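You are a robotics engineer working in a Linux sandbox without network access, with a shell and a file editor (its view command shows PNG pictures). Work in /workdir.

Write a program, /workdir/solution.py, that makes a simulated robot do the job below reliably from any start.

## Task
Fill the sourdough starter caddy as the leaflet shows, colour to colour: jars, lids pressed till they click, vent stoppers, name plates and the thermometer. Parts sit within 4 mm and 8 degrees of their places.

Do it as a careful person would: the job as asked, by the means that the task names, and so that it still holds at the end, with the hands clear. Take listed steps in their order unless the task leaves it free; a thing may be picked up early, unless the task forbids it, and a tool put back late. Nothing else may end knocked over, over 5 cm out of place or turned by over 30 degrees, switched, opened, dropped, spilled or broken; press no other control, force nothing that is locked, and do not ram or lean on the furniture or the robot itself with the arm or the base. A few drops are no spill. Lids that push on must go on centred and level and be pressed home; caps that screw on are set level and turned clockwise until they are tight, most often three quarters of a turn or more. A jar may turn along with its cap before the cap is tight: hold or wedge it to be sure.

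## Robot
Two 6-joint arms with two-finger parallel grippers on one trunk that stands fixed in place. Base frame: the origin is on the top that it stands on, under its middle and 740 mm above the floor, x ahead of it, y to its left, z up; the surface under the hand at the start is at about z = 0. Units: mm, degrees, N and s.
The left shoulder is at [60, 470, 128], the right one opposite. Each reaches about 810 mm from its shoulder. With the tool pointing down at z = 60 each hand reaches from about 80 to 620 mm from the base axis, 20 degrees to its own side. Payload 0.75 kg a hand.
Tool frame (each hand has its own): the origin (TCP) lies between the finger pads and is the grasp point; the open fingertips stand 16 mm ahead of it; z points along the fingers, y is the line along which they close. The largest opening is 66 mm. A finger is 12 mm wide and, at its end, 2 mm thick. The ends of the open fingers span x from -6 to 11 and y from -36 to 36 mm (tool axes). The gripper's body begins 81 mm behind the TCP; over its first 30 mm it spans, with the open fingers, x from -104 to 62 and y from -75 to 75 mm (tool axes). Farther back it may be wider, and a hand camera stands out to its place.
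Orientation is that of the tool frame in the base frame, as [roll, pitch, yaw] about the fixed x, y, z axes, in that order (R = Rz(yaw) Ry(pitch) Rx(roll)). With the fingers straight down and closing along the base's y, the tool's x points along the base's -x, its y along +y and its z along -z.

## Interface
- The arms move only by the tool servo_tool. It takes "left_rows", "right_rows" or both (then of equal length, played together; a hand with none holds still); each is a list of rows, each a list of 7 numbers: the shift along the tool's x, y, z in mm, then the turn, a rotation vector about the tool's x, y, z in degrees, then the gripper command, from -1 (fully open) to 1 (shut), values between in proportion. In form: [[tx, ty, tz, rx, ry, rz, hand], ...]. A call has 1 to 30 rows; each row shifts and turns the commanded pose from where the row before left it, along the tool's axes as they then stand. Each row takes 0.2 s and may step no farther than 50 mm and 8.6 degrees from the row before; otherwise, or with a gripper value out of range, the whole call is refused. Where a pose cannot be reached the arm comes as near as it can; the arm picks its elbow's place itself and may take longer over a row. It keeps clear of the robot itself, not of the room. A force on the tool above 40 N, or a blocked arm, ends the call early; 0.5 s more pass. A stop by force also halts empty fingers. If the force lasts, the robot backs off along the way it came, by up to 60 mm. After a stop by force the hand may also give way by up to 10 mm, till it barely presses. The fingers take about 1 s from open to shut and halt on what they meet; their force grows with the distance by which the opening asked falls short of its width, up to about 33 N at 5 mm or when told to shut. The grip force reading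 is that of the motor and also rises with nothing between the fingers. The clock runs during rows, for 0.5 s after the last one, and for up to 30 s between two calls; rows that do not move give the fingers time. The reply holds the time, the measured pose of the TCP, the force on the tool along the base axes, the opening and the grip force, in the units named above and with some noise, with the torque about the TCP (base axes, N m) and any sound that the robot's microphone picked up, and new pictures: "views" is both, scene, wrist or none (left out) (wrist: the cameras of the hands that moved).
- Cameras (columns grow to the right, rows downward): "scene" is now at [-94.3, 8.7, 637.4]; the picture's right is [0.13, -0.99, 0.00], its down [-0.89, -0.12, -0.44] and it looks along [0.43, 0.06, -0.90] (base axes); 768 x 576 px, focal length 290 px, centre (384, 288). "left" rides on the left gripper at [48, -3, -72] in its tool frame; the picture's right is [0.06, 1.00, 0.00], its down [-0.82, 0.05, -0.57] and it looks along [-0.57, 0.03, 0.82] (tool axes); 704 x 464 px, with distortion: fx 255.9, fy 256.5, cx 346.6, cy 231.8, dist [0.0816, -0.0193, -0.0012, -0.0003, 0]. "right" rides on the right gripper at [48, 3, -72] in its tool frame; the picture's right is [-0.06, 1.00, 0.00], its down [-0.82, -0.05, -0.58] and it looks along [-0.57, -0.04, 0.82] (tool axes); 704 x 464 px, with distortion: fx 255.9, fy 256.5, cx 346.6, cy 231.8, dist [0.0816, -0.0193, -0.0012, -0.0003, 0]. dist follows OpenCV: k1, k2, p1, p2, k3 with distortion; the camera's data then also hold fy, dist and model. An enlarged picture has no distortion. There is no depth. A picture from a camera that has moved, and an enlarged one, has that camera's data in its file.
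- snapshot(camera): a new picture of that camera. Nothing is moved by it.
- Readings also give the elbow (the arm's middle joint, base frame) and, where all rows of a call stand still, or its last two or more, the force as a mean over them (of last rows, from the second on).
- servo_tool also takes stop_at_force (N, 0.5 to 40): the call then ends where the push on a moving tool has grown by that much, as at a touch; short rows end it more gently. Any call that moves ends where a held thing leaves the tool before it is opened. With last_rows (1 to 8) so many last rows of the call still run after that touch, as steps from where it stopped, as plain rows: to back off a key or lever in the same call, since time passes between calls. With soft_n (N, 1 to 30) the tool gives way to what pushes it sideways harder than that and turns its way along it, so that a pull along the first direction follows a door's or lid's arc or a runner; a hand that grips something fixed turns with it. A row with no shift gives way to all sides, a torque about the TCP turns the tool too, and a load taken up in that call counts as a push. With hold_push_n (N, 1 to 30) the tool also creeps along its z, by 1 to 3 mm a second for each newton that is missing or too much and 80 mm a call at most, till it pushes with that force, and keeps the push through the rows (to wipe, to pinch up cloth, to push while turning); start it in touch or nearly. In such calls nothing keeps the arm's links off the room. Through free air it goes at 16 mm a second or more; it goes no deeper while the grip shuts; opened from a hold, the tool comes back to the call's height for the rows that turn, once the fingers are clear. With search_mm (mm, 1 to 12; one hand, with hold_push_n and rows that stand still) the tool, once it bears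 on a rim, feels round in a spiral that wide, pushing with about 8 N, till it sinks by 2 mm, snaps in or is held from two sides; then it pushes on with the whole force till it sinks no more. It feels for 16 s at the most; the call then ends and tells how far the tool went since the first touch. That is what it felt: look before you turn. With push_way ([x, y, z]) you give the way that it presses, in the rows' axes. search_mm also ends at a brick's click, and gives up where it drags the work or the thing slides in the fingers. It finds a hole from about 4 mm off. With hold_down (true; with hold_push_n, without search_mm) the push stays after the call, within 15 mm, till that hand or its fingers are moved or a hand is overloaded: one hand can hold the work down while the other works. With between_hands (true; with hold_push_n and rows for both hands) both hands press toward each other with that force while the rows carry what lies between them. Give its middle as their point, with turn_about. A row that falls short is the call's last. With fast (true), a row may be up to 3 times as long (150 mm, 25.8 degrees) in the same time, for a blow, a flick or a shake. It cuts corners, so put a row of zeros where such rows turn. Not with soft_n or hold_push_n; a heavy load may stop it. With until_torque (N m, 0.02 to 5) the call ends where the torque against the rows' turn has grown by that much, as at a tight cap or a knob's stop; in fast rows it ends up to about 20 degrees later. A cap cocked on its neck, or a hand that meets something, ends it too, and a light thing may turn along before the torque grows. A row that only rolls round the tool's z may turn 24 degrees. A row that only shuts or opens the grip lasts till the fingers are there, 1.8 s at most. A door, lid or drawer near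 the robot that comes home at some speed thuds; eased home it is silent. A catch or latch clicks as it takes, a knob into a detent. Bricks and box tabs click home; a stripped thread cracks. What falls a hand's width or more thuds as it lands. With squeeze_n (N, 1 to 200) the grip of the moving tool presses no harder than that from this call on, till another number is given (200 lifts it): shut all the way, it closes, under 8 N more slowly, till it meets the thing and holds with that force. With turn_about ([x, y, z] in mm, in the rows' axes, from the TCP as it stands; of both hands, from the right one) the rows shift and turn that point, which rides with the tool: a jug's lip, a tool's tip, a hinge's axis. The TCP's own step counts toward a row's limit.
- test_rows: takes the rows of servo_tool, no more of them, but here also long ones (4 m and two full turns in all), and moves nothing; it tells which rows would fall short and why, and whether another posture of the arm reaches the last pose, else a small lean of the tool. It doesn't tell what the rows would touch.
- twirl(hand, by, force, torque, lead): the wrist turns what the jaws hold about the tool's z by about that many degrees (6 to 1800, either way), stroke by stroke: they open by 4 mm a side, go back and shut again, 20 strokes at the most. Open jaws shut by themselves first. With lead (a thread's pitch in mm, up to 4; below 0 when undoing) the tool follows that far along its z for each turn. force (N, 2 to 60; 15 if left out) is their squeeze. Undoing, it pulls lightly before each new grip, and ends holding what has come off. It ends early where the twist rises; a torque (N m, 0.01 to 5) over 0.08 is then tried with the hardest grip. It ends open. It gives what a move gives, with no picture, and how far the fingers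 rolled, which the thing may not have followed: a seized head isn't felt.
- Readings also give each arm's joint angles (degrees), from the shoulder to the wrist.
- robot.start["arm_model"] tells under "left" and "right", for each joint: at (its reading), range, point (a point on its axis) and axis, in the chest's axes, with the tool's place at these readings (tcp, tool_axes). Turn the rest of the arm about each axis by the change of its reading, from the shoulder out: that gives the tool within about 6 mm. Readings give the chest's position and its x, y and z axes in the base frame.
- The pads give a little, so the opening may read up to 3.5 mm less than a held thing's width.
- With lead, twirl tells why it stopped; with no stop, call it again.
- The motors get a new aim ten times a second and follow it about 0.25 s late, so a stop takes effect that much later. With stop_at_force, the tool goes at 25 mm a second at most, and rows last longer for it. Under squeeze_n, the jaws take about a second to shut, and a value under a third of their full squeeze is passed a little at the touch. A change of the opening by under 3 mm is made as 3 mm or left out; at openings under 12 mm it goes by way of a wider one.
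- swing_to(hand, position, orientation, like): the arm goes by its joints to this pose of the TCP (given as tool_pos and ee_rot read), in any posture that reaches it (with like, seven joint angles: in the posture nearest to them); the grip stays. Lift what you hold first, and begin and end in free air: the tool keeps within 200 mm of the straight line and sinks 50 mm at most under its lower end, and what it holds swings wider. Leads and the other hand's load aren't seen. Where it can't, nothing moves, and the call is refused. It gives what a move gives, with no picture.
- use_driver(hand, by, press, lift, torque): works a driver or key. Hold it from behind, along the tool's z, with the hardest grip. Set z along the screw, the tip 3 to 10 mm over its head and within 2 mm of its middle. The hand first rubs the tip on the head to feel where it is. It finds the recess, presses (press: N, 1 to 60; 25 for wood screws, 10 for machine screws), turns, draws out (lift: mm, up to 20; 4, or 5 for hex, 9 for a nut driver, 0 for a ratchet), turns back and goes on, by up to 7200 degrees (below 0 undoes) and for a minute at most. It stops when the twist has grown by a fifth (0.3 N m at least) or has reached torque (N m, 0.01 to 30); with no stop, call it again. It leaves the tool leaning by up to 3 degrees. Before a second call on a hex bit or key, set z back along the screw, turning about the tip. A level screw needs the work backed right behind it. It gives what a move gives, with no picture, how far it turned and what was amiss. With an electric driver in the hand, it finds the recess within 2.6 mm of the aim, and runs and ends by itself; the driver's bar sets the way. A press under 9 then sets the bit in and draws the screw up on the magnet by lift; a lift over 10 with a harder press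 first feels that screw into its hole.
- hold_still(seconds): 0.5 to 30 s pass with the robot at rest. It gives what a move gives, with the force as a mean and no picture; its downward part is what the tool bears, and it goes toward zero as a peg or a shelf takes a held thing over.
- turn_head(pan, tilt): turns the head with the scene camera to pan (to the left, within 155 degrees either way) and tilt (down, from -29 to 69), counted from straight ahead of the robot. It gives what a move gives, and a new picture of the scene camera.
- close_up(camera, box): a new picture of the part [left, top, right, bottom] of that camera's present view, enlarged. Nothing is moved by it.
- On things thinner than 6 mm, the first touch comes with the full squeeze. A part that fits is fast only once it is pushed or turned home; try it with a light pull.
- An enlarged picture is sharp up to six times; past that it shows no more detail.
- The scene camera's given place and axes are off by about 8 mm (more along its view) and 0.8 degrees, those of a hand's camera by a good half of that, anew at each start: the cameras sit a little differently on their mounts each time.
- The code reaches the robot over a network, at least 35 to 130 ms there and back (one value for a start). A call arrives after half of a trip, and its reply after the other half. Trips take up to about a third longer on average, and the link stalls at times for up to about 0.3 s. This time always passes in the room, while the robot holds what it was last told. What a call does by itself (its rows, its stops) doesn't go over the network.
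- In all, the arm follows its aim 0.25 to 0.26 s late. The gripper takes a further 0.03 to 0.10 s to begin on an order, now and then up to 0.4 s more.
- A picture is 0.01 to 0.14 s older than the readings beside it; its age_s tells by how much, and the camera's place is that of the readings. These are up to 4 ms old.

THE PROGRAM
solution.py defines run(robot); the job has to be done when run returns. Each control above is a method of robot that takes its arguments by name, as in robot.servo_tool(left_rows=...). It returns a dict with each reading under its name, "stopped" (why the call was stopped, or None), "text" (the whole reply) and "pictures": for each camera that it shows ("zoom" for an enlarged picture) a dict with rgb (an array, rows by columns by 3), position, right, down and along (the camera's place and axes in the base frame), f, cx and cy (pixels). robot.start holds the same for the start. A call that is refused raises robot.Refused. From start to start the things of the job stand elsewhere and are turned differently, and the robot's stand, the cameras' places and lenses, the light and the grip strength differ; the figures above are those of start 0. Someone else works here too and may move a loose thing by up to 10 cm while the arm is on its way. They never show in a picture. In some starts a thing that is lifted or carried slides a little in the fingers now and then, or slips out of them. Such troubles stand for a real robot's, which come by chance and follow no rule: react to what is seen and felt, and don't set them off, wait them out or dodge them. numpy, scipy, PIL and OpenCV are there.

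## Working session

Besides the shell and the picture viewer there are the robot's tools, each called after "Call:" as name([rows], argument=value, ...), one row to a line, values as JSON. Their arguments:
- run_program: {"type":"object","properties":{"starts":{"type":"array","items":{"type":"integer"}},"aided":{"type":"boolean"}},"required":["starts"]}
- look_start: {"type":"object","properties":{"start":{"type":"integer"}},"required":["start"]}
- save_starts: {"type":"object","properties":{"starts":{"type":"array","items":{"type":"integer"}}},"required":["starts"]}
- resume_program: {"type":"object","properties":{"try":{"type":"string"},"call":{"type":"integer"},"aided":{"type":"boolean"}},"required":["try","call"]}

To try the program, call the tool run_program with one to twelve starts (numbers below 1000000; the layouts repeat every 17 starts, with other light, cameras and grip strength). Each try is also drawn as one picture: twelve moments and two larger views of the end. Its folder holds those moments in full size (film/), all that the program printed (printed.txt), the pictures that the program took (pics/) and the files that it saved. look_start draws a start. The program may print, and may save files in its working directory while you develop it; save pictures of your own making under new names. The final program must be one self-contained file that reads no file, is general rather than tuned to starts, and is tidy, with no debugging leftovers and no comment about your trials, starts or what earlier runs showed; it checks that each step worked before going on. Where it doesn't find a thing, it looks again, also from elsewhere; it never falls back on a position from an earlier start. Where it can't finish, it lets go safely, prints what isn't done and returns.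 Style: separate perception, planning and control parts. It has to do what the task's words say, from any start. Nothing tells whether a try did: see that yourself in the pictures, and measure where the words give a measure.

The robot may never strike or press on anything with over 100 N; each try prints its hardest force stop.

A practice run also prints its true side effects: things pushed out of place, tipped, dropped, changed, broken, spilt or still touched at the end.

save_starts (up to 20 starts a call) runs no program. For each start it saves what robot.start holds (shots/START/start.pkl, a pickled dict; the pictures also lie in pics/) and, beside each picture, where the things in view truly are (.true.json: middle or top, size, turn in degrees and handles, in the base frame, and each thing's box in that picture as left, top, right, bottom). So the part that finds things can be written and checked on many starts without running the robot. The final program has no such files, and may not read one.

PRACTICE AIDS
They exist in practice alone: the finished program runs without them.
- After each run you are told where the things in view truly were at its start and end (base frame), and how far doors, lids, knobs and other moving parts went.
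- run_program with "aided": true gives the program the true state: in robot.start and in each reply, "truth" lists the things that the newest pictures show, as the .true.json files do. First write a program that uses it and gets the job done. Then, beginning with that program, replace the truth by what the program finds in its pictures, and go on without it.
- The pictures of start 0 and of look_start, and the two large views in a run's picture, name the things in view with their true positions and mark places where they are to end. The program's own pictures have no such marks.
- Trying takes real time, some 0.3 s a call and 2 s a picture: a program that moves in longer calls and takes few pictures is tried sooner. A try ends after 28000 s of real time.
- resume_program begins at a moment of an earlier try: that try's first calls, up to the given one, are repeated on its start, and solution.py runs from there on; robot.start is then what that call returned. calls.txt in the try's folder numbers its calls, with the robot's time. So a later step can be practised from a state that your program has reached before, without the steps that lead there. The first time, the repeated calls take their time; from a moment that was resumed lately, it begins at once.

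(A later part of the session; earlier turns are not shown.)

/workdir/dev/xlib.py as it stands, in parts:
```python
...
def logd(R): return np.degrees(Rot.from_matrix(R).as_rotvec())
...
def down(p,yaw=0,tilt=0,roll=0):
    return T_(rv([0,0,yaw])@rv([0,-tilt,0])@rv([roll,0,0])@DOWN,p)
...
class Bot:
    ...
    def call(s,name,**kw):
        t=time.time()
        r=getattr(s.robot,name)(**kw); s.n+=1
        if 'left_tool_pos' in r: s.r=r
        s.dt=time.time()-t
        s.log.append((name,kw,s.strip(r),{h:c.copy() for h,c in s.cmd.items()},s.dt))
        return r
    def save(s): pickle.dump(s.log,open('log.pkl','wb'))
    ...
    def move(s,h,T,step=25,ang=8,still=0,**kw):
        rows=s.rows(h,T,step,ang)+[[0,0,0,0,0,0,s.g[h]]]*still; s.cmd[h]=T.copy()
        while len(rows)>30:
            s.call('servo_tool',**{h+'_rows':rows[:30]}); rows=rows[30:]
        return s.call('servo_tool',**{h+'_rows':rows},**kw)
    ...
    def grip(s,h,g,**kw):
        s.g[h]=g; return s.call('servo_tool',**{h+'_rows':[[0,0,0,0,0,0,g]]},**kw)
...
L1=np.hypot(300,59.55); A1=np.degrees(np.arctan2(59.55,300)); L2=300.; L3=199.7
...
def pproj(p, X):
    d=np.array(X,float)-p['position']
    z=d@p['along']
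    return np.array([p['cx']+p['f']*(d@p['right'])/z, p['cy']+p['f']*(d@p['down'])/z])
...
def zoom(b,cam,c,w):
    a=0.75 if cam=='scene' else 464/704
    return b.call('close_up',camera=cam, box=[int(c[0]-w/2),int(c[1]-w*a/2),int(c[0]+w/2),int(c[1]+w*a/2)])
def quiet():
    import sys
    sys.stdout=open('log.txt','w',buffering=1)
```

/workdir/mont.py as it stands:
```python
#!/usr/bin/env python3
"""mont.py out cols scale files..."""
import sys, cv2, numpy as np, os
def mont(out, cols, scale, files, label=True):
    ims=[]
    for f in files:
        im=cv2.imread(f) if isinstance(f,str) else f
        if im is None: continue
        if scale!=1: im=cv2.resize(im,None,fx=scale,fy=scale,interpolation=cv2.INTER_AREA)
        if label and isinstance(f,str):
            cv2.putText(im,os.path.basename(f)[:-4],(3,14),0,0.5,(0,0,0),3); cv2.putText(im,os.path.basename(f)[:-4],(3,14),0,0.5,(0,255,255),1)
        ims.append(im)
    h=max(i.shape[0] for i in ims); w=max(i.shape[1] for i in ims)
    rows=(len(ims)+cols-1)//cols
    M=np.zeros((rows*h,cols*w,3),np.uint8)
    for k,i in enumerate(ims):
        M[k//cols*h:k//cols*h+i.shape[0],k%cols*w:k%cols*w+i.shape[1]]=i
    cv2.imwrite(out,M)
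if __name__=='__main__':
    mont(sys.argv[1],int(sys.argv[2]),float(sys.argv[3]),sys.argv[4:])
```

```bash
cd /workdir/dev && cat > a3.py <<'EOF'
from xfit import *
out=pickle.load(open('poses.pkl','rb'))
def model(h,r,x,mode):
    q=r['q']; dq=np.r_[x[6:11],0]*(mode>=1)
    T,P,A=fk(h,q,True)
    if mode>=2:
        dq[1]+=x[11]*(np.hypot(*(P[3]-P[0])[:2])-450)/200; dq[4]+=x[12]*np.cross(T[:3,2],[0,0,-1])@A[4]
        dq[2]+=x[16]*(q[2]-80)/50
    B=T_(np.eye(3),x[13:16])
    return B@fk(h,q+dq)@T_(rv(x[3:6]),x[:3])
for (run,h),rec in out.items():
    rec=[r for r in rec if r['n']>130]
    print(run[-7:],h,len(rec))
    for mode in (0,1,2):
        def res(x,raw=False):
            o=[]
            for r in rec:
                E=r['C']@r['T']@np.linalg.inv(r['X']); M=model(h,r,x,mode)
                if raw: o.append(np.r_[E[:3,3]-M[:3,3],logd(E[:3,:3]@M[:3,:3].T)])
                else:
                    D=np.linalg.inv(r['C']@r['T'])@M@r['X']; S=np.linalg.inv(r['H'])*1.0+np.diag([.05**2]*3+[.2**2]*3)
                    o.append(np.linalg.solve(np.linalg.cholesky(S),np.r_[logd(D[:3,:3]),D[:3,3]]))
            return np.array(o) if raw else np.r_[np.concatenate(o),x[:6]/20,x[6:13]/1.5,x[13:16]/(10 if mode==0 else 0.7),x[16]]
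        s=least_squares(res,np.zeros(17),loss='soft_l1'); e=res(s.x,True)
        print('  ',mode,'tool',s.x[:6].round(1),'dq',s.x[6:11],'sag',s.x[[11,12,16]],'B',s.x[13:16].round(1),'rms',1.48*np.median(abs(e),0),'%.0f'%s.cost)
EOF
time python3 a3.py
```

```text
start15 left 14
   0 tool [-10.7   3.6  12.   -0.8   2.8   6.9] dq [-0. -0.  0. -0.  0.] sag [0. 0. 0.] B [ 7.3 12.2  0.9] rms [3.56 1.21 1.02 0.24 2.49 0.53] 447
   1 tool [-6.3  4.7  7.3 -0.1 -0.5  5.6] dq [-1.14  0.43 -0.59  2.22  3.04] sag [ 0. -0.  0.] B [11.   0.7 -3.3] rms [0.46 0.28 0.44 0.1  0.16 0.03] 36
   2 tool [-6.2  4.7  7.3 -0.1 -0.6  5.7] dq [-1.11  0.58 -0.68  2.22  3.01] sag [-0.13 -0.05 -0.04] B [10.6  1.  -2.6] rms [0.39 0.18 0.44 0.09 0.11 0.03] 34
start15 right 18
   0 tool [-7.1 -3.6  7.  -1.  -1.3  1.3] dq [-0.  0. -0. -0. -0.] sag [-0.  0.  0.] B [-3.7  2.1 -2.2] rms [2.05 0.92 0.87 0.39 0.78 0.37] 298
   1 tool [-8.7 -2.   7.3  0.1 -0.3  0.4] dq [-0.82 -0.22  0.2   1.61 -0.64] sag [ 0. -0.  0.] B [-3.3 -0.7 -2.9] rms [0.84 0.36 0.38 0.11 0.4  0.05] 40
   2 tool [-8.8 -2.   7.5  0.1 -0.2  0.4] dq [-0.82 -0.35  0.38  1.62 -0.72] sag [-0.02  0.11 -0.08] B [-3.1 -0.4 -2.8] rms [0.8  0.22 0.31 0.11 0.39 0.04] 38
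start25 left 15
   0 tool [ 2.3 -2.4 -5.  -0.2 -0.9 -5.5] dq [-0.  0.  0. -0. -0.] sag [ 0. -0.  0.] B [ 1.7 -6.5 -7.7] rms [3.17 0.77 0.54 0.84 1.87 0.33] 317
   1 tool [ 0.9 -3.1  0.1 -0.2  0.  -6.2] dq [-0.65  0.05 -0.17  1.21 -1.39] sag [0. 0. 0.] B [-2.3  0.4 -3.6] rms [0.37 0.31 0.24 0.14 0.14 0.02] 30
   2 tool [ 0.9 -3.1  0.4 -0.2  0.  -6.2] dq [-0.62  0.14 -0.17  1.21 -1.5 ] sag [-0.11  0.15 -0.06] B [-2.7  0.6 -2.5] rms [0.38 0.28 0.24 0.12 0.14 0.06] 28
start25 right 18
   0 tool [ 1.1 -4.4 -6.   0.2  1.   0.7] dq [0. 0. 0. 0. 0.] sag [ 0. -0.  0.] B [ 1.6 -6.3  0.4] rms [2.53 0.96 0.81 0.37 1.   0.1 ] 278
   1 tool [ 2.6 -5.2 -8.8 -0.1  0.1  0.4] dq [-0.38 -0.27  0.03  0.32  1.51] sag [ 0. -0.  0.] B [ 4.1  0.6 -4.6] rms [0.54 0.22 0.33 0.08 0.24 0.02] 31
   2 tool [ 2.7 -5.3 -8.8 -0.1  0.   0.3] dq [-0.45  0.03 -0.18  0.32  1.46] sag [-0.13 -0.05  0.02] B [ 3.1  0.  -3.4] rms [0.52 0.11 0.25 0.08 0.22 0.04] 28
start42 left 16
   0 tool [  7.1   3.4 -10.8  -0.5  -0.7  -5.8] dq [ 0. -0. -0. -0.  0.] sag [-0.  0.  0.] B [ 1.9 -7.7 -7.6] rms [3.04 1.29 0.61 0.68 1.83 0.35] 377
   1 tool [ 5.5  2.5 -6.  -0.3  0.2 -6.5] dq [-0.67 -0.   -0.11  1.28 -1.46] sag [-0.  0.  0.] B [-2.1 -0.4 -3.7] rms [0.39 0.24 0.32 0.09 0.17 0.04] 25
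   2 tool [ 5.6  2.5 -5.5 -0.3  0.2 -6.4] dq [-0.62  0.22 -0.29  1.28 -1.49] sag [-0.09  0.18  0.02] B [-3.   0.1 -2.4] rms [0.38 0.12 0.32 0.09 0.12 0.04] 22
start42 right 18
   0 tool [-6.2 -3.9  1.8  0.3  1.1  0.6] dq [-0.  0. -0.  0. -0.] sag [ 0. -0.  0.] B [-0.6 -7.   0.9] rms [2.37 1.03 0.64 0.42 0.83 0.1 ] 281
   1 tool [-4.6 -4.7 -1.3  0.1  0.2  0.2] dq [-0.38 -0.22  0.06  0.36  1.46] sag [ 0. -0.  0.] B [ 2.1  0.1 -3.6] rms [0.34 0.21 0.32 0.09 0.2  0.04] 23
   2 tool [-4.5 -4.7 -1.1  0.1  0.1  0.2] dq [-0.41 -0.04 -0.11  0.36  1.48] sag [-0.04 -0.02  0.04] B [ 1.5 -0.3 -3. ] rms [0.4  0.23 0.29 0.08 0.2  0.04] 21
_start8 left 15
   0 tool [  6.8   4.2 -12.3  -0.3  -1.1  -6.1] dq [-0.  0.  0.  0.  0.] sag [0. 0. 0.] B [ 1.6 -6.3 -6.9] rms [3.43 1.21 0.73 0.71 1.78 0.35] 319
   1 tool [ 5.3  3.4 -7.3 -0.3 -0.1 -6.8] dq [-0.68 -0.06 -0.09  1.27 -1.43] sag [0. 0. 0.] B [-2.4  0.5 -3.3] rms [0.31 0.14 0.23 0.11 0.16 0.04] 24
   2 tool [ 5.4  3.5 -7.  -0.3 -0.1 -6.8] dq [-0.65  0.15 -0.27  1.27 -1.44] sag [-0.05 -0.03  0.04] B [-2.9  1.  -2.3] rms [0.31 0.21 0.25 0.12 0.13 0.04] 23
_start8 right 17
   0 tool [-4.5 -1.2 12.2  0.6  0.5  0.3] dq [-0.  0. -0.  0. -0.] sag [-0. -0.  0.] B [ 1.7 -6.5  2.1] rms [2.24 0.89 0.64 0.4  0.49 0.1 ] 265
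   1 tool [-3.3 -1.9  8.2  0.5 -0.4 -0.1] dq [-0.42 -0.23  0.07  0.39  1.42] sag [ 0. -0.  0.] B [ 4.1  0.5 -3.3] rms [0.54 0.17 0.25 0.08 0.17 0.04] 25
   2 tool [-3.2 -1.9  8.6  0.5 -0.4 -0.2] dq [-0.48  0.05 -0.16  0.39  1.4 ] sag [-0.09  0.04  0.04] B [ 3.2 -0.1 -1.8] rms [0.5  0.21 0.28 0.07 0.18 0.04] 22
real	0m22.618s
user	0m22.765s
sys	0m0.044s
```

```bash
cd /workdir
cat > solution.py <<'EOF'
import sys; sys.path.insert(0,'/workdir/dev')
from xlib import *
def run(robot):
    quiet(); t0=time.time()
    b=Bot(robot); st=robot.start
    park={'left':down([300,430,320]),'right':down([300,-430,320])}
    for h in park: b.move(h,park[h],step=40)
    p=b.call('turn_head',pan=0,tilt=60)['pictures']['scene']
    c=np.array([pproj(p,[x,y,0]) for x,y in ((780,0),(-60,0),(200,740),(200,-740))])
    top=int(c[0,1]); bot=int(c[1,1]); print(c)
    for y in range(top,bot,192):
        for x in (0,256,512): b.call('close_up',camera='scene',box=[x,y,x+256,y+192])
    for h in park:
        b.move(h,down([300,np.sign(park[h][1,3])*200,200]),step=40)
        for g in (-1,0,0.8):
            b.grip(h,g,views='wrist')
            if g<0.5: zoom(b,h,(346,215),260)
        b.move(h,park[h],step=40)
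    b.save(); print(t0,time.time()-t0)
EOF
```

```text
(no output)
```

Call:
run_program(starts=[34,35,36,37,38,39,40,41,43,44,45,46], aided=true)

```text
start 34: the program ran to its end; ended at 22 s after 23 calls; force stops 0; side effects: none; picture: runs/007_start34/film.png
truly, at the start (base frame, mm): starter caddy middle [263.0, 107.0, 32.0], turned 171.0 degrees; rye starter jar middle [600.0, 504.0, 26.0], turned 94.0 degrees; vent stopper middle [294.0, -71.0, 23.0], turned -34.0 degrees; rye name plate middle [268.0, 423.0, 28.0], turned -87.0 degrees; wheat starter jar middle [391.0, 358.0, 49.0], turned 179.0 degrees; vent stopper middle [510.0, -187.0, 23.0], turned 43.0 degrees; wheat name plate middle [317.0, 526.0, 28.0], turned -87.0 degrees; spelt starter jar middle [59.0, 311.0, 39.0], turned 176.0 degrees; vent stopper middle [456.0, -206.0, 23.0], turned -24.0 degrees; spelt name plate middle [262.0, 523.0, 28.0], turned -87.0 degrees; barley starter jar middle [342.0, 283.0, 39.0], turned -76.0 degrees; vent stopper middle [319.0, -251.0, 23.0], turned -108.0 degrees; barley name plate middle [323.0, 427.0, 28.0], turned -87.0 degrees; dial thermometer middle [476.0, -26.0, 10.0], turned 94.0 degrees; red jar lid middle [388.0, -387.0, 9.0], turned 0.0 degrees; yellow jar lid middle [103.0, -68.0, 9.0], turned 124.0 degrees
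truly, at the end (base frame, mm): starter caddy middle [263.0, 107.0, 32.0], turned 171.0 degrees; rye starter jar middle [600.0, 504.0, 26.0], turned 94.0 degrees; vent stopper middle [294.0, -71.0, 23.0], turned -34.0 degrees; rye name plate middle [268.0, 423.0, 28.0], turned -87.0 degrees; wheat starter jar middle [391.0, 358.0, 49.0], turned 179.0 degrees; vent stopper middle [510.0, -187.0, 23.0], turned 43.0 degrees; wheat name plate middle [317.0, 526.0, 28.0], turned -87.0 degrees; spelt starter jar middle [59.0, 311.0, 39.0], turned 176.0 degrees; vent stopper middle [456.0, -206.0, 23.0], turned -24.0 degrees; spelt name plate middle [262.0, 523.0, 28.0], turned -87.0 degrees; barley starter jar middle [342.0, 283.0, 39.0], turned -76.0 degrees; vent stopper middle [319.0, -251.0, 23.0], turned -108.0 degrees; barley name plate middle [323.0, 427.0, 28.0], turned -87.0 degrees; dial thermometer middle [476.0, -26.0, 10.0], turned 94.0 degrees; red jar lid middle [388.0, -387.0, 9.0], turned 0.0 degrees; yellow jar lid middle [103.0, -68.0, 9.0], turned 124.0 degrees

start 35: the program ran to its end; ended at 20 s after 23 calls; force stops 0; side effects: none; picture: runs/007_start35/film.png
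truly, at the start (base frame, mm): starter caddy middle [275.0, 15.0, 32.0], turned 3.0 degrees; rye starter jar middle [117.0, 248.0, 39.0], turned 15.0 degrees; vent stopper middle [470.0, -63.0, 13.0], turned 178.0 degrees; rye name plate middle [258.0, 317.0, 28.0], turned -90.0 degrees; wheat starter jar middle [509.0, 135.0, 39.0], turned 36.0 degrees; vent stopper middle [378.0, -386.0, 23.0], turned -114.0 degrees; wheat name plate middle [312.0, 417.0, 28.0], turned -90.0 degrees; spelt starter jar middle [387.0, 395.0, 49.0], turned 33.0 degrees; vent stopper middle [189.0, -337.0, 13.0], turned 167.0 degrees; spelt name plate middle [257.0, 417.0, 28.0], turned -90.0 degrees; barley starter jar middle [379.0, 525.0, 44.0], turned -67.0 degrees; vent stopper middle [285.0, -92.0, 13.0], turned 50.0 degrees; barley name plate middle [313.0, 317.0, 28.0], turned -90.0 degrees; dial thermometer middle [359.0, -258.0, 20.0], turned 120.0 degrees; red jar lid middle [296.0, -515.0, 9.0], turned 166.0 degrees; yellow jar lid middle [345.0, -147.0, 15.0], turned 164.0 degrees
truly, at the end (base frame, mm): starter caddy middle [275.0, 15.0, 32.0], turned 3.0 degrees; rye starter jar middle [117.0, 248.0, 39.0], turned 15.0 degrees; vent stopper middle [470.0, -63.0, 13.0], turned 178.0 degrees; rye name plate middle [258.0, 317.0, 28.0], turned -90.0 degrees; wheat starter jar middle [509.0, 135.0, 39.0], turned 36.0 degrees; vent stopper middle [378.0, -386.0, 23.0], turned -114.0 degrees; wheat name plate middle [312.0, 417.0, 28.0], turned -90.0 degrees; spelt starter jar middle [387.0, 395.0, 49.0], turned 33.0 degrees; vent stopper middle [189.0, -337.0, 13.0], turned 167.0 degrees; spelt name plate middle [257.0, 417.0, 28.0], turned -90.0 degrees; barley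 starter jar middle [379.0, 525.0, 44.0], turned -67.0 degrees; vent stopper middle [285.0, -92.0, 13.0], turned 50.0 degrees; barley name plate middle [313.0, 317.0, 28.0], turned -90.0 degrees; dial thermometer middle [359.0, -258.0, 20.0], turned 120.0 degrees; red jar lid middle [296.0, -515.0, 9.0], turned 166.0 degrees; yellow jar lid middle [345.0, -147.0, 15.0], turned 164.0 degrees

start 36: the program ran to its end; ended at 22 s after 23 calls; force stops 0; side effects: none; picture: runs/007_start36/film.png
truly, at the start (base frame, mm): starter caddy middle [310.0, 67.0, 32.0], turned 177.0 degrees; rye starter jar middle [486.0, 277.0, 49.0], turned -176.0 degrees; vent stopper middle [404.0, -203.0, 23.0], turned -120.0 degrees; rye name plate middle [212.0, 332.0, 28.0], turned -85.0 degrees; wheat starter jar middle [334.0, 457.0, 49.0], turned -9.0 degrees; vent stopper middle [223.0, -393.0, 23.0], turned 154.0 degrees; wheat name plate middle [258.0, 436.0, 28.0], turned -85.0 degrees; spelt starter jar middle [397.0, 192.0, 39.0], turned 171.0 degrees; vent stopper middle [188.0, -399.0, 13.0], turned 175.0 degrees; spelt name plate middle [203.0, 431.0, 28.0], turned -85.0 degrees; barley starter jar middle [549.0, 484.0, 39.0], turned 145.0 degrees; vent stopper middle [353.0, -141.0, 13.0], turned 59.0 degrees; barley name plate middle [266.0, 336.0, 28.0], turned -85.0 degrees; dial thermometer middle [197.0, -467.0, 10.0], turned 21.0 degrees; red jar lid middle [497.0, -269.0, 18.0], turned -155.0 degrees; yellow jar lid middle [637.0, -335.0, 9.0], turned 3.0 degrees
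truly, at the end (base frame, mm): starter caddy middle [310.0, 67.0, 32.0], turned 177.0 degrees; rye starter jar middle [486.0, 277.0, 49.0], turned -176.0 degrees; vent stopper middle [404.0, -203.0, 23.0], turned -120.0 degrees; rye name plate middle [212.0, 332.0, 28.0], turned -85.0 degrees; wheat starter jar middle [334.0, 457.0, 49.0], turned -9.0 degrees; vent stopper middle [223.0, -393.0, 23.0], turned 154.0 degrees; wheat name plate middle [258.0, 436.0, 28.0], turned -85.0 degrees; spelt starter jar middle [397.0, 192.0, 39.0], turned 171.0 degrees; vent stopper middle [188.0, -399.0, 13.0], turned 175.0 degrees; spelt name plate middle [203.0, 431.0, 28.0], turned -85.0 degrees; barley starter jar middle [549.0, 484.0, 39.0], turned 145.0 degrees; vent stopper middle [353.0, -141.0, 13.0], turned 59.0 degrees; barley name plate middle [266.0, 336.0, 28.0], turned -85.0 degrees; dial thermometer middle [197.0, -467.0, 10.0], turned 21.0 degrees; red jar lid middle [497.0, -269.0, 18.0], turned -155.0 degrees; yellow jar lid middle [637.0, -335.0, 9.0], turned 3.0 degrees

start 37: the program ran to its end; ended at 21 s after 23 calls; force stops 0; side effects: none; picture: runs/007_start37/film.png
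truly, at the start (base frame, mm): starter caddy middle [335.0, 130.0, 32.0], turned -90.0 degrees; rye starter jar middle [128.0, 306.0, 39.0], turned -145.0 degrees; vent stopper middle [529.0, -13.0, 13.0], turned -58.0 degrees; rye name plate middle [255.0, 440.0, 28.0], turned -98.0 degrees; wheat starter jar middle [553.0, 396.0, 44.0], turned -169.0 degrees; vent stopper middle [250.0, -71.0, 19.0], turned 28.0 degrees; wheat name plate middle [323.0, 531.0, 28.0], turned -98.0 degrees; spelt starter jar middle [476.0, 652.0, 26.0], turned 177.0 degrees; vent stopper middle [282.0, -311.0, 23.0], turned -179.0 degrees; spelt name plate middle [268.0, 539.0, 28.0], turned -98.0 degrees; barley starter jar middle [408.0, 459.0, 49.0], turned 20.0 degrees; vent stopper middle [550.0, -126.0, 13.0], turned 125.0 degrees; barley name plate middle [309.0, 432.0, 28.0], turned -98.0 degrees; dial thermometer middle [229.0, -8.0, 15.0], turned -178.0 degrees; red jar lid middle [203.0, -318.0, 15.0], turned -8.0 degrees; yellow jar lid middle [189.0, -212.0, 17.0], turned 117.0 degrees
truly, at the end (base frame, mm): starter caddy middle [335.0, 130.0, 32.0], turned -90.0 degrees; rye starter jar middle [128.0, 306.0, 39.0], turned -145.0 degrees; vent stopper middle [529.0, -13.0, 13.0], turned -58.0 degrees; rye name plate middle [255.0, 440.0, 28.0], turned -98.0 degrees; wheat starter jar middle [553.0, 396.0, 44.0], turned -169.0 degrees; vent stopper middle [250.0, -71.0, 19.0], turned 28.0 degrees; wheat name plate middle [323.0, 531.0, 28.0], turned -98.0 degrees; spelt starter jar middle [476.0, 652.0, 26.0], turned 177.0 degrees; vent stopper middle [282.0, -311.0, 23.0], turned -179.0 degrees; spelt name plate middle [268.0, 539.0, 28.0], turned -98.0 degrees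; barley starter jar middle [408.0, 459.0, 49.0], turned 20.0 degrees; vent stopper middle [550.0, -126.0, 13.0], turned 125.0 degrees; barley name plate middle [309.0, 432.0, 28.0], turned -98.0 degrees; dial thermometer middle [229.0, -8.0, 15.0], turned -178.0 degrees; red jar lid middle [203.0, -318.0, 15.0], turned -8.0 degrees; yellow jar lid middle [189.0, -212.0, 17.0], turned 117.0 degrees

start 38: the program ran to its end; ended at 21 s after 23 calls; force stops 0; side effects: none; picture: runs/007_start38/film.png
truly, at the start (base frame, mm): starter caddy middle [342.0, -45.0, 32.0], turned -92.0 degrees; rye starter jar middle [479.0, 348.0, 49.0], turned -22.0 degrees; vent stopper middle [408.0, -395.0, 23.0], turned 6.0 degrees; rye name plate middle [217.0, 253.0, 28.0], turned -92.0 degrees; wheat starter jar middle [184.0, 152.0, 44.0], turned -105.0 degrees; vent stopper middle [250.0, -243.0, 9.0], turned 140.0 degrees; wheat name plate middle [276.0, 350.0, 28.0], turned -92.0 degrees; spelt starter jar middle [79.0, 289.0, 39.0], turned 69.0 degrees; vent stopper middle [440.0, -549.0, 13.0], turned 35.0 degrees; spelt name plate middle [221.0, 353.0, 28.0], turned -92.0 degrees; barley starter jar middle [155.0, -84.0, 39.0], turned 110.0 degrees; vent stopper middle [153.0, -364.0, 13.0], turned -99.0 degrees; barley name plate middle [272.0, 250.0, 28.0], turned -92.0 degrees; dial thermometer middle [301.0, -594.0, 10.0], turned -116.0 degrees; red jar lid middle [218.0, -345.0, 19.0], turned -149.0 degrees; yellow jar lid middle [564.0, -341.0, 9.0], turned 50.0 degrees
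truly, at the end (base frame, mm): starter caddy middle [342.0, -45.0, 32.0], turned -92.0 degrees; rye starter jar middle [479.0, 348.0, 49.0], turned -22.0 degrees; vent stopper middle [408.0, -395.0, 23.0], turned 6.0 degrees; rye name plate middle [217.0, 253.0, 28.0], turned -92.0 degrees; wheat starter jar middle [184.0, 152.0, 44.0], turned -105.0 degrees; vent stopper middle [250.0, -243.0, 9.0], turned 140.0 degrees; wheat name plate middle [276.0, 350.0, 28.0], turned -92.0 degrees; spelt starter jar middle [79.0, 289.0, 39.0], turned 69.0 degrees; vent stopper middle [440.0, -549.0, 13.0], turned 35.0 degrees; spelt name plate middle [221.0, 353.0, 28.0], turned -92.0 degrees; barley starter jar middle [155.0, -84.0, 39.0], turned 110.0 degrees; vent stopper middle [153.0, -364.0, 13.0], turned -99.0 degrees; barley name plate middle [272.0, 250.0, 28.0], turned -92.0 degrees; dial thermometer middle [301.0, -594.0, 10.0], turned -116.0 degrees; red jar lid middle [218.0, -345.0, 19.0], turned -149.0 degrees; yellow jar lid middle [564.0, -341.0, 9.0], turned 50.0 degrees

start 39: the program ran to its end; ended at 22 s after 23 calls; force stops 0; side effects: none; picture: runs/007_start39/film.png
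truly, at the start (base frame, mm): starter caddy middle [235.0, 135.0, 32.0], turned 162.0 degrees; rye starter jar middle [401.0, 587.0, 49.0], turned -177.0 degrees; vent stopper middle [550.0, -5.0, 13.0], turned 7.0 degrees; rye name plate middle [281.0, 408.0, 28.0], turned -86.0 degrees; wheat starter jar middle [626.0, 510.0, 39.0], turned -36.0 degrees; vent stopper middle [295.0, -222.0, 23.0], turned 35.0 degrees; wheat name plate middle [329.0, 511.0, 28.0], turned -86.0 degrees; spelt starter jar middle [483.0, 264.0, 39.0], turned -155.0 degrees; vent stopper middle [221.0, -362.0, 13.0], turned 68.0 degrees; spelt name plate middle [274.0, 507.0, 28.0], turned -86.0 degrees; barley starter jar middle [395.0, 415.0, 49.0], turned 29.0 degrees; vent stopper middle [533.0, -176.0, 13.0], turned -17.0 degrees; barley name plate middle [336.0, 412.0, 28.0], turned -86.0 degrees; dial thermometer middle [250.0, -119.0, 25.0], turned 115.0 degrees; red jar lid middle [567.0, -249.0, 9.0], turned 165.0 degrees; yellow jar lid middle [370.0, -95.0, 19.0], turned -121.0 degrees
truly, at the end (base frame, mm): starter caddy middle [235.0, 135.0, 32.0], turned 162.0 degrees; rye starter jar middle [401.0, 587.0, 49.0], turned -177.0 degrees; vent stopper middle [550.0, -5.0, 13.0], turned 7.0 degrees; rye name plate middle [281.0, 408.0, 28.0], turned -86.0 degrees; wheat starter jar middle [626.0, 510.0, 39.0], turned -36.0 degrees; vent stopper middle [295.0, -222.0, 23.0], turned 35.0 degrees; wheat name plate middle [329.0, 511.0, 28.0], turned -86.0 degrees; spelt starter jar middle [483.0, 264.0, 39.0], turned -155.0 degrees; vent stopper middle [221.0, -362.0, 13.0], turned 68.0 degrees; spelt name plate middle [274.0, 507.0, 28.0], turned -86.0 degrees;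 barley starter jar middle [395.0, 415.0, 49.0], turned 29.0 degrees; vent stopper middle [533.0, -176.0, 13.0], turned -17.0 degrees; barley name plate middle [336.0, 412.0, 28.0], turned -86.0 degrees; dial thermometer middle [250.0, -119.0, 25.0], turned 115.0 degrees; red jar lid middle [567.0, -249.0, 9.0], turned 165.0 degrees; yellow jar lid middle [370.0, -95.0, 19.0], turned -121.0 degrees

start 40: the program ran to its end; ended at 22 s after 23 calls; force stops 0; side effects: none; picture: runs/007_start40/film.png
truly, at the start (base frame, mm): starter caddy middle [244.0, -34.0, 32.0], turned -7.0 degrees; rye starter jar middle [292.0, 199.0, 49.0], turned -169.0 degrees; vent stopper middle [443.0, -291.0, 23.0], turned -126.0 degrees; rye name plate middle [158.0, 211.0, 28.0], turned -92.0 degrees; wheat starter jar middle [393.0, 376.0, 49.0], turned -129.0 degrees; vent stopper middle [242.0, -571.0, 13.0], turned -40.0 degrees; wheat name plate middle [216.0, 310.0, 28.0], turned -92.0 degrees; spelt starter jar middle [689.0, 163.0, 39.0], turned -61.0 degrees; vent stopper middle [400.0, -361.0, 23.0], turned -161.0 degrees; spelt name plate middle [161.0, 311.0, 28.0], turned -92.0 degrees; barley starter jar middle [460.0, 27.0, 39.0], turned -100.0 degrees; vent stopper middle [370.0, -224.0, 13.0], turned -72.0 degrees; barley name plate middle [213.0, 210.0, 28.0], turned -92.0 degrees; dial thermometer middle [332.0, -381.0, 20.0], turned -179.0 degrees; red jar lid middle [403.0, -434.0, 19.0], turned 59.0 degrees; yellow jar lid middle [137.0, -244.0, 9.0], turned -21.0 degrees
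truly, at the end (base frame, mm): starter caddy middle [244.0, -34.0, 32.0], turned -7.0 degrees; rye starter jar middle [292.0, 199.0, 49.0], turned -169.0 degrees; vent stopper middle [443.0, -291.0, 23.0], turned -126.0 degrees; rye name plate middle [158.0, 211.0, 28.0], turned -92.0 degrees; wheat starter jar middle [393.0, 376.0, 49.0], turned -129.0 degrees; vent stopper middle [242.0, -571.0, 13.0], turned -40.0 degrees; wheat name plate middle [216.0, 310.0, 28.0], turned -92.0 degrees; spelt starter jar middle [689.0, 163.0, 39.0], turned -61.0 degrees; vent stopper middle [400.0, -361.0, 23.0], turned -161.0 degrees; spelt name plate middle [161.0, 311.0, 28.0], turned -92.0 degrees; barley starter jar middle [460.0, 27.0, 39.0], turned -100.0 degrees; vent stopper middle [370.0, -224.0, 13.0], turned -72.0 degrees; barley name plate middle [213.0, 210.0, 28.0], turned -92.0 degrees; dial thermometer middle [332.0, -381.0, 20.0], turned -179.0 degrees; red jar lid middle [403.0, -434.0, 19.0], turned 59.0 degrees; yellow jar lid middle [137.0, -244.0, 9.0], turned -21.0 degrees

start 41: the program ran to its end; ended at 21 s after 23 calls; force stops 0; side effects: none; picture: runs/007_start41/film.png
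truly, at the start (base frame, mm): starter caddy middle [241.0, -46.0, 32.0], turned 4.0 degrees; rye starter jar middle [116.0, 184.0, 43.0], turned 92.0 degrees; vent stopper middle [249.0, -518.0, 23.0], turned -46.0 degrees; rye name plate middle [171.0, 184.0, 28.0], turned -91.0 degrees; wheat starter jar middle [441.0, 293.0, 49.0], turned 24.0 degrees; vent stopper middle [476.0, -205.0, 13.0], turned -41.0 degrees; wheat name plate middle [228.0, 283.0, 28.0], turned -91.0 degrees; spelt starter jar middle [461.0, 42.0, 39.0], turned 40.0 degrees; vent stopper middle [453.0, -247.0, 13.0], turned 3.0 degrees; spelt name plate middle [173.0, 284.0, 28.0], turned -91.0 degrees; barley starter jar middle [377.0, 129.0, 49.0], turned -178.0 degrees; vent stopper middle [259.0, -622.0, 13.0], turned 48.0 degrees; barley name plate middle [226.0, 183.0, 28.0], turned -91.0 degrees; dial thermometer middle [222.0, -247.0, 10.0], turned 83.0 degrees; red jar lid middle [504.0, -534.0, 19.0], turned -45.0 degrees; yellow jar lid middle [379.0, -606.0, 9.0], turned 61.0 degrees
truly, at the end (base frame, mm): starter caddy middle [241.0, -46.0, 32.0], turned 4.0 degrees; rye starter jar middle [116.0, 184.0, 43.0], turned 92.0 degrees; vent stopper middle [249.0, -518.0, 23.0], turned -46.0 degrees; rye name plate middle [171.0, 184.0, 28.0], turned -91.0 degrees; wheat starter jar middle [441.0, 293.0, 49.0], turned 24.0 degrees; vent stopper middle [476.0, -205.0, 13.0], turned -41.0 degrees; wheat name plate middle [228.0, 283.0, 28.0], turned -91.0 degrees; spelt starter jar middle [461.0, 42.0, 39.0], turned 40.0 degrees; vent stopper middle [453.0, -247.0, 13.0], turned 3.0 degrees; spelt name plate middle [173.0, 284.0, 28.0], turned -91.0 degrees; barley starter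 jar middle [377.0, 129.0, 49.0], turned -178.0 degrees; vent stopper middle [259.0, -622.0, 13.0], turned 48.0 degrees; barley name plate middle [226.0, 183.0, 28.0], turned -91.0 degrees; dial thermometer middle [222.0, -247.0, 10.0], turned 83.0 degrees; red jar lid middle [504.0, -534.0, 19.0], turned -45.0 degrees; yellow jar lid middle [379.0, -606.0, 9.0], turned 61.0 degrees

start 43: the program ran to its end; ended at 22 s after 23 calls; force stops 0; side effects: none; picture: runs/007_start43/film.png
truly, at the start (base frame, mm): starter caddy middle [218.0, 143.0, 32.0], turned -1.0 degrees; rye starter jar middle [428.0, 613.0, 44.0], turned -49.0 degrees; vent stopper middle [107.0, -75.0, 13.0], turned 150.0 degrees; rye name plate middle [189.0, 398.0, 28.0], turned -88.0 degrees; wheat starter jar middle [383.0, 490.0, 49.0], turned -106.0 degrees; vent stopper middle [264.0, -29.0, 13.0], turned -138.0 degrees; wheat name plate middle [240.0, 500.0, 28.0], turned -88.0 degrees; spelt starter jar middle [366.0, 359.0, 49.0], turned -116.0 degrees; vent stopper middle [487.0, -325.0, 13.0], turned -9.0 degrees; spelt name plate middle [185.0, 498.0, 28.0], turned -88.0 degrees; barley starter jar middle [92.0, 291.0, 39.0], turned -13.0 degrees; vent stopper middle [258.0, -256.0, 23.0], turned 42.0 degrees; barley name plate middle [244.0, 400.0, 28.0], turned -88.0 degrees; dial thermometer middle [256.0, -410.0, 10.0], turned -80.0 degrees; red jar lid middle [110.0, -321.0, 9.0], turned 178.0 degrees; yellow jar lid middle [89.0, -176.0, 9.0], turned -142.0 degrees
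truly, at the end (base frame, mm): starter caddy middle [218.0, 143.0, 32.0], turned -1.0 degrees; rye starter jar middle [428.0, 613.0, 44.0], turned -49.0 degrees; vent stopper middle [107.0, -75.0, 13.0], turned 150.0 degrees; rye name plate middle [189.0, 398.0, 28.0], turned -88.0 degrees; wheat starter jar middle [383.0, 490.0, 49.0], turned -106.0 degrees; vent stopper middle [264.0, -29.0, 13.0], turned -138.0 degrees; wheat name plate middle [240.0, 500.0, 28.0], turned -88.0 degrees; spelt starter jar middle [366.0, 359.0, 49.0], turned -116.0 degrees; vent stopper middle [487.0, -325.0, 13.0], turned -9.0 degrees; spelt name plate middle [185.0, 498.0, 28.0], turned -88.0 degrees; barley starter jar middle [92.0, 291.0, 39.0], turned -13.0 degrees; vent stopper middle [258.0, -256.0, 23.0], turned 42.0 degrees; barley name plate middle [244.0, 400.0, 28.0], turned -88.0 degrees; dial thermometer middle [256.0, -410.0, 10.0], turned -80.0 degrees; red jar lid middle [110.0, -321.0, 9.0], turned 178.0 degrees; yellow jar lid middle [89.0, -176.0, 9.0], turned -142.0 degrees

start 44: the program ran to its end; ended at 22 s after 23 calls; force stops 0; side effects: none; picture: runs/007_start44/film.png
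truly, at the start (base frame, mm): starter caddy middle [327.0, -136.0, 32.0], turned -173.0 degrees; rye starter jar middle [439.0, 421.0, 26.0], turned -14.0 degrees; vent stopper middle [204.0, -371.0, 23.0], turned -156.0 degrees; rye name plate middle [258.0, 196.0, 28.0], turned -95.0 degrees; wheat starter jar middle [320.0, 436.0, 26.0], turned -2.0 degrees; vent stopper middle [310.0, -618.0, 13.0], turned 13.0 degrees; wheat name plate middle [322.0, 290.0, 28.0], turned -95.0 degrees; spelt starter jar middle [333.0, 41.0, 39.0], turned 111.0 degrees; vent stopper middle [494.0, -285.0, 13.0], turned 33.0 degrees; spelt name plate middle [267.0, 295.0, 28.0], turned -95.0 degrees; barley starter jar middle [519.0, 95.0, 49.0], turned 7.0 degrees; vent stopper middle [171.0, -576.0, 13.0], turned -175.0 degrees; barley name plate middle [313.0, 191.0, 28.0], turned -95.0 degrees; dial thermometer middle [144.0, -313.0, 10.0], turned -75.0 degrees; red jar lid middle [527.0, -578.0, 9.0], turned -26.0 degrees; yellow jar lid middle [210.0, -494.0, 19.0], turned -36.0 degrees
truly, at the end (base frame, mm): starter caddy middle [327.0, -136.0, 32.0], turned -173.0 degrees; rye starter jar middle [439.0, 421.0, 26.0], turned -14.0 degrees; vent stopper middle [204.0, -371.0, 23.0], turned -156.0 degrees; rye name plate middle [258.0, 196.0, 28.0], turned -95.0 degrees; wheat starter jar middle [320.0, 436.0, 26.0], turned -2.0 degrees; vent stopper middle [310.0, -618.0, 13.0], turned 13.0 degrees; wheat name plate middle [322.0, 290.0, 28.0], turned -95.0 degrees; spelt starter jar middle [333.0, 41.0, 39.0], turned 111.0 degrees; vent stopper middle [494.0, -285.0, 13.0], turned 33.0 degrees; spelt name plate middle [267.0, 295.0, 28.0], turned -95.0 degrees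; barley starter jar middle [519.0, 95.0, 49.0], turned 7.0 degrees; vent stopper middle [171.0, -576.0, 13.0], turned -175.0 degrees; barley name plate middle [313.0, 191.0, 28.0], turned -95.0 degrees; dial thermometer middle [144.0, -313.0, 10.0], turned -75.0 degrees; red jar lid middle [527.0, -578.0, 9.0], turned -26.0 degrees; yellow jar lid middle [210.0, -494.0, 19.0], turned -36.0 degrees

start 45: the program ran to its end; ended at 21 s after 23 calls; force stops 0; side effects: none; picture: runs/007_start45/film.png
truly, at the start (base frame, mm): starter caddy middle [335.0, 130.0, 32.0], turned -90.0 degrees; rye starter jar middle [157.0, 238.0, 39.0], turned -72.0 degrees; vent stopper middle [427.0, -9.0, 13.0], turned -23.0 degrees; rye name plate middle [221.0, 426.0, 28.0], turned -92.0 degrees; wheat starter jar middle [454.0, 664.0, 26.0], turned 174.0 degrees; vent stopper middle [157.0, -137.0, 13.0], turned -95.0 degrees; wheat name plate middle [279.0, 524.0, 28.0], turned -92.0 degrees; spelt starter jar middle [459.0, 162.0, 39.0], turned -149.0 degrees; vent stopper middle [189.0, -166.0, 13.0], turned 180.0 degrees; spelt name plate middle [224.0, 526.0, 28.0], turned -92.0 degrees; barley starter jar middle [332.0, 489.0, 49.0], turned -4.0 degrees; vent stopper middle [358.0, -309.0, 23.0], turned 177.0 degrees; barley name plate middle [276.0, 424.0, 28.0], turned -92.0 degrees; dial thermometer middle [440.0, -301.0, 20.0], turned -89.0 degrees; red jar lid middle [354.0, -231.0, 19.0], turned -52.0 degrees; yellow jar lid middle [170.0, -320.0, 9.0], turned -164.0 degrees
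truly, at the end (base frame, mm): starter caddy middle [335.0, 130.0, 32.0], turned -90.0 degrees; rye starter jar middle [157.0, 238.0, 39.0], turned -72.0 degrees; vent stopper middle [427.0, -9.0, 13.0], turned -23.0 degrees; rye name plate middle [221.0, 426.0, 28.0], turned -92.0 degrees; wheat starter jar middle [454.0, 664.0, 26.0], turned 174.0 degrees; vent stopper middle [157.0, -137.0, 13.0], turned -95.0 degrees; wheat name plate middle [279.0, 524.0, 28.0], turned -92.0 degrees; spelt starter jar middle [459.0, 162.0, 39.0], turned -149.0 degrees; vent stopper middle [189.0, -166.0, 13.0], turned 180.0 degrees; spelt name plate middle [224.0, 526.0, 28.0], turned -92.0 degrees; barley starter jar middle [332.0, 489.0, 49.0], turned -4.0 degrees; vent stopper middle [358.0, -309.0, 23.0], turned 177.0 degrees; barley name plate middle [276.0, 424.0, 28.0], turned -92.0 degrees; dial thermometer middle [440.0, -301.0, 20.0], turned -89.0 degrees; red jar lid middle [354.0, -231.0, 19.0], turned -52.0 degrees; yellow jar lid middle [170.0, -320.0, 9.0], turned -164.0 degrees

start 46: the program ran to its end; ended at 20 s after 23 calls; force stops 0; side effects: none; picture: runs/007_start46/film.png
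truly, at the start (base frame, mm): starter caddy middle [330.0, 126.0, 32.0], turned -84.0 degrees; rye starter jar middle [422.0, 584.0, 49.0], turned -19.0 degrees; vent stopper middle [319.0, -199.0, 23.0], turned 159.0 degrees; rye name plate middle [195.0, 453.0, 28.0], turned -103.0 degrees; wheat starter jar middle [564.0, 454.0, 39.0], turned 122.0 degrees; vent stopper middle [401.0, -199.0, 23.0], turned 164.0 degrees; wheat name plate middle [271.0, 539.0, 28.0], turned -103.0 degrees; spelt starter jar middle [70.0, 195.0, 39.0], turned 116.0 degrees; vent stopper middle [208.0, -251.0, 23.0], turned -9.0 degrees; spelt name plate middle [217.0, 551.0, 28.0], turned -103.0 degrees; barley starter jar middle [246.0, 689.0, 26.0], turned 175.0 degrees; vent stopper middle [139.0, -202.0, 9.0], turned -105.0 degrees; barley name plate middle [249.0, 441.0, 28.0], turned -103.0 degrees; dial thermometer middle [150.0, -82.0, 10.0], turned 31.0 degrees; red jar lid middle [205.0, -394.0, 9.0], turned -13.0 degrees; yellow jar lid middle [480.0, 94.0, 9.0], turned 109.0 degrees
truly, at the end (base frame, mm): starter caddy middle [330.0, 126.0, 32.0], turned -84.0 degrees; rye starter jar middle [422.0, 584.0, 49.0], turned -19.0 degrees; vent stopper middle [319.0, -199.0, 23.0], turned 159.0 degrees; rye name plate middle [195.0, 453.0, 28.0], turned -103.0 degrees; wheat starter jar middle [564.0, 454.0, 39.0], turned 122.0 degrees; vent stopper middle [401.0, -199.0, 23.0], turned 164.0 degrees; wheat name plate middle [271.0, 539.0, 28.0], turned -103.0 degrees; spelt starter jar middle [70.0, 195.0, 39.0], turned 116.0 degrees; vent stopper middle [208.0, -251.0, 23.0], turned -9.0 degrees; spelt name plate middle [217.0, 551.0, 28.0], turned -103.0 degrees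; barley starter jar middle [246.0, 689.0, 26.0], turned 175.0 degrees; vent stopper middle [139.0, -202.0, 9.0], turned -105.0 degrees; barley name plate middle [249.0, 441.0, 28.0], turned -103.0 degrees; dial thermometer middle [150.0, -82.0, 10.0], turned 31.0 degrees; red jar lid middle [205.0, -394.0, 9.0], turned -13.0 degrees; yellow jar lid middle [480.0, 94.0, 9.0], turned 109.0 degrees
```

```bash
cd /workdir; tail -qn1 runs/007*/log.txt; ls runs/007_start40/pics/*.png | xargs -n1 basename | tr '\n' ' '; df -h . | tail -1
python3 - <<'EOF'
s=open('/workdir/solution.py').read()
s=s.replace("    b.save(); print", """    h='left'
    for P in ([300,200,180],[350,-10,150]):
        b.move(h,down(P,-50),step=40,still=2); q0=ik(h,b.cmd[h]); print('tri',b.n)
        for a in list(np.arange(.25,2.1,.25))+list(np.arange(1.75,-2.1,-.25))+list(np.arange(-1.75,2.1,.25)):
            b.move(h,fk(h,q0+a*np.array([.5,1,-.8,.5,.5,.5])))
        print('hold',b.n)
        for i in range(3): b.call('hold_still',seconds=1)
        print('dither',b.n)
        for a in (0,0,.2,.4,.2,0,-.2):
            rows=[]
            for k in (2,-1.6,1.2,-.9,.6,-.3,0):
                T=fk(h,q0+a+k*np.array([.3,1,-.6,.3,.3,.3])); rows+=b.rows(h,T,40); b.cmd[h]=T
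            b.call('servo_tool',left_rows=rows)
    b.save(); print""")
open('/workdir/solution.py','w').write(s)
EOF
```

```text
1798105241.056402 41.41587567329407
1798105180.86593 48.28709363937378
1798105209.390842 51.614758253097534
1798105183.8824546 51.98998785018921
1798105242.4212098 39.96049404144287
1798105240.4944885 41.303314447402954
1798105182.7634513 49.63899278640747
1798105214.4411027 46.77694511413574
1798105212.567089 48.46022963523865
1798105246.0665398 40.33581900596619
1798105211.4694145 47.289379835128784
1798105181.9660597 47.5538387298584
000_left.png 000_right.png 000_scene.png 003_scene.png 004_zoom.png 005_zoom.png 006_zoom.png 007_zoom.png 008_zoom.png 009_zoom.png 011_left.png 012_zoom.png 013_left.png 014_zoom.png 016_left.png 020_right.png 021_zoom.png 022_right.png 023_zoom.png 024_right.png /dev/vda        252G  1.8G   80G   3% /
```

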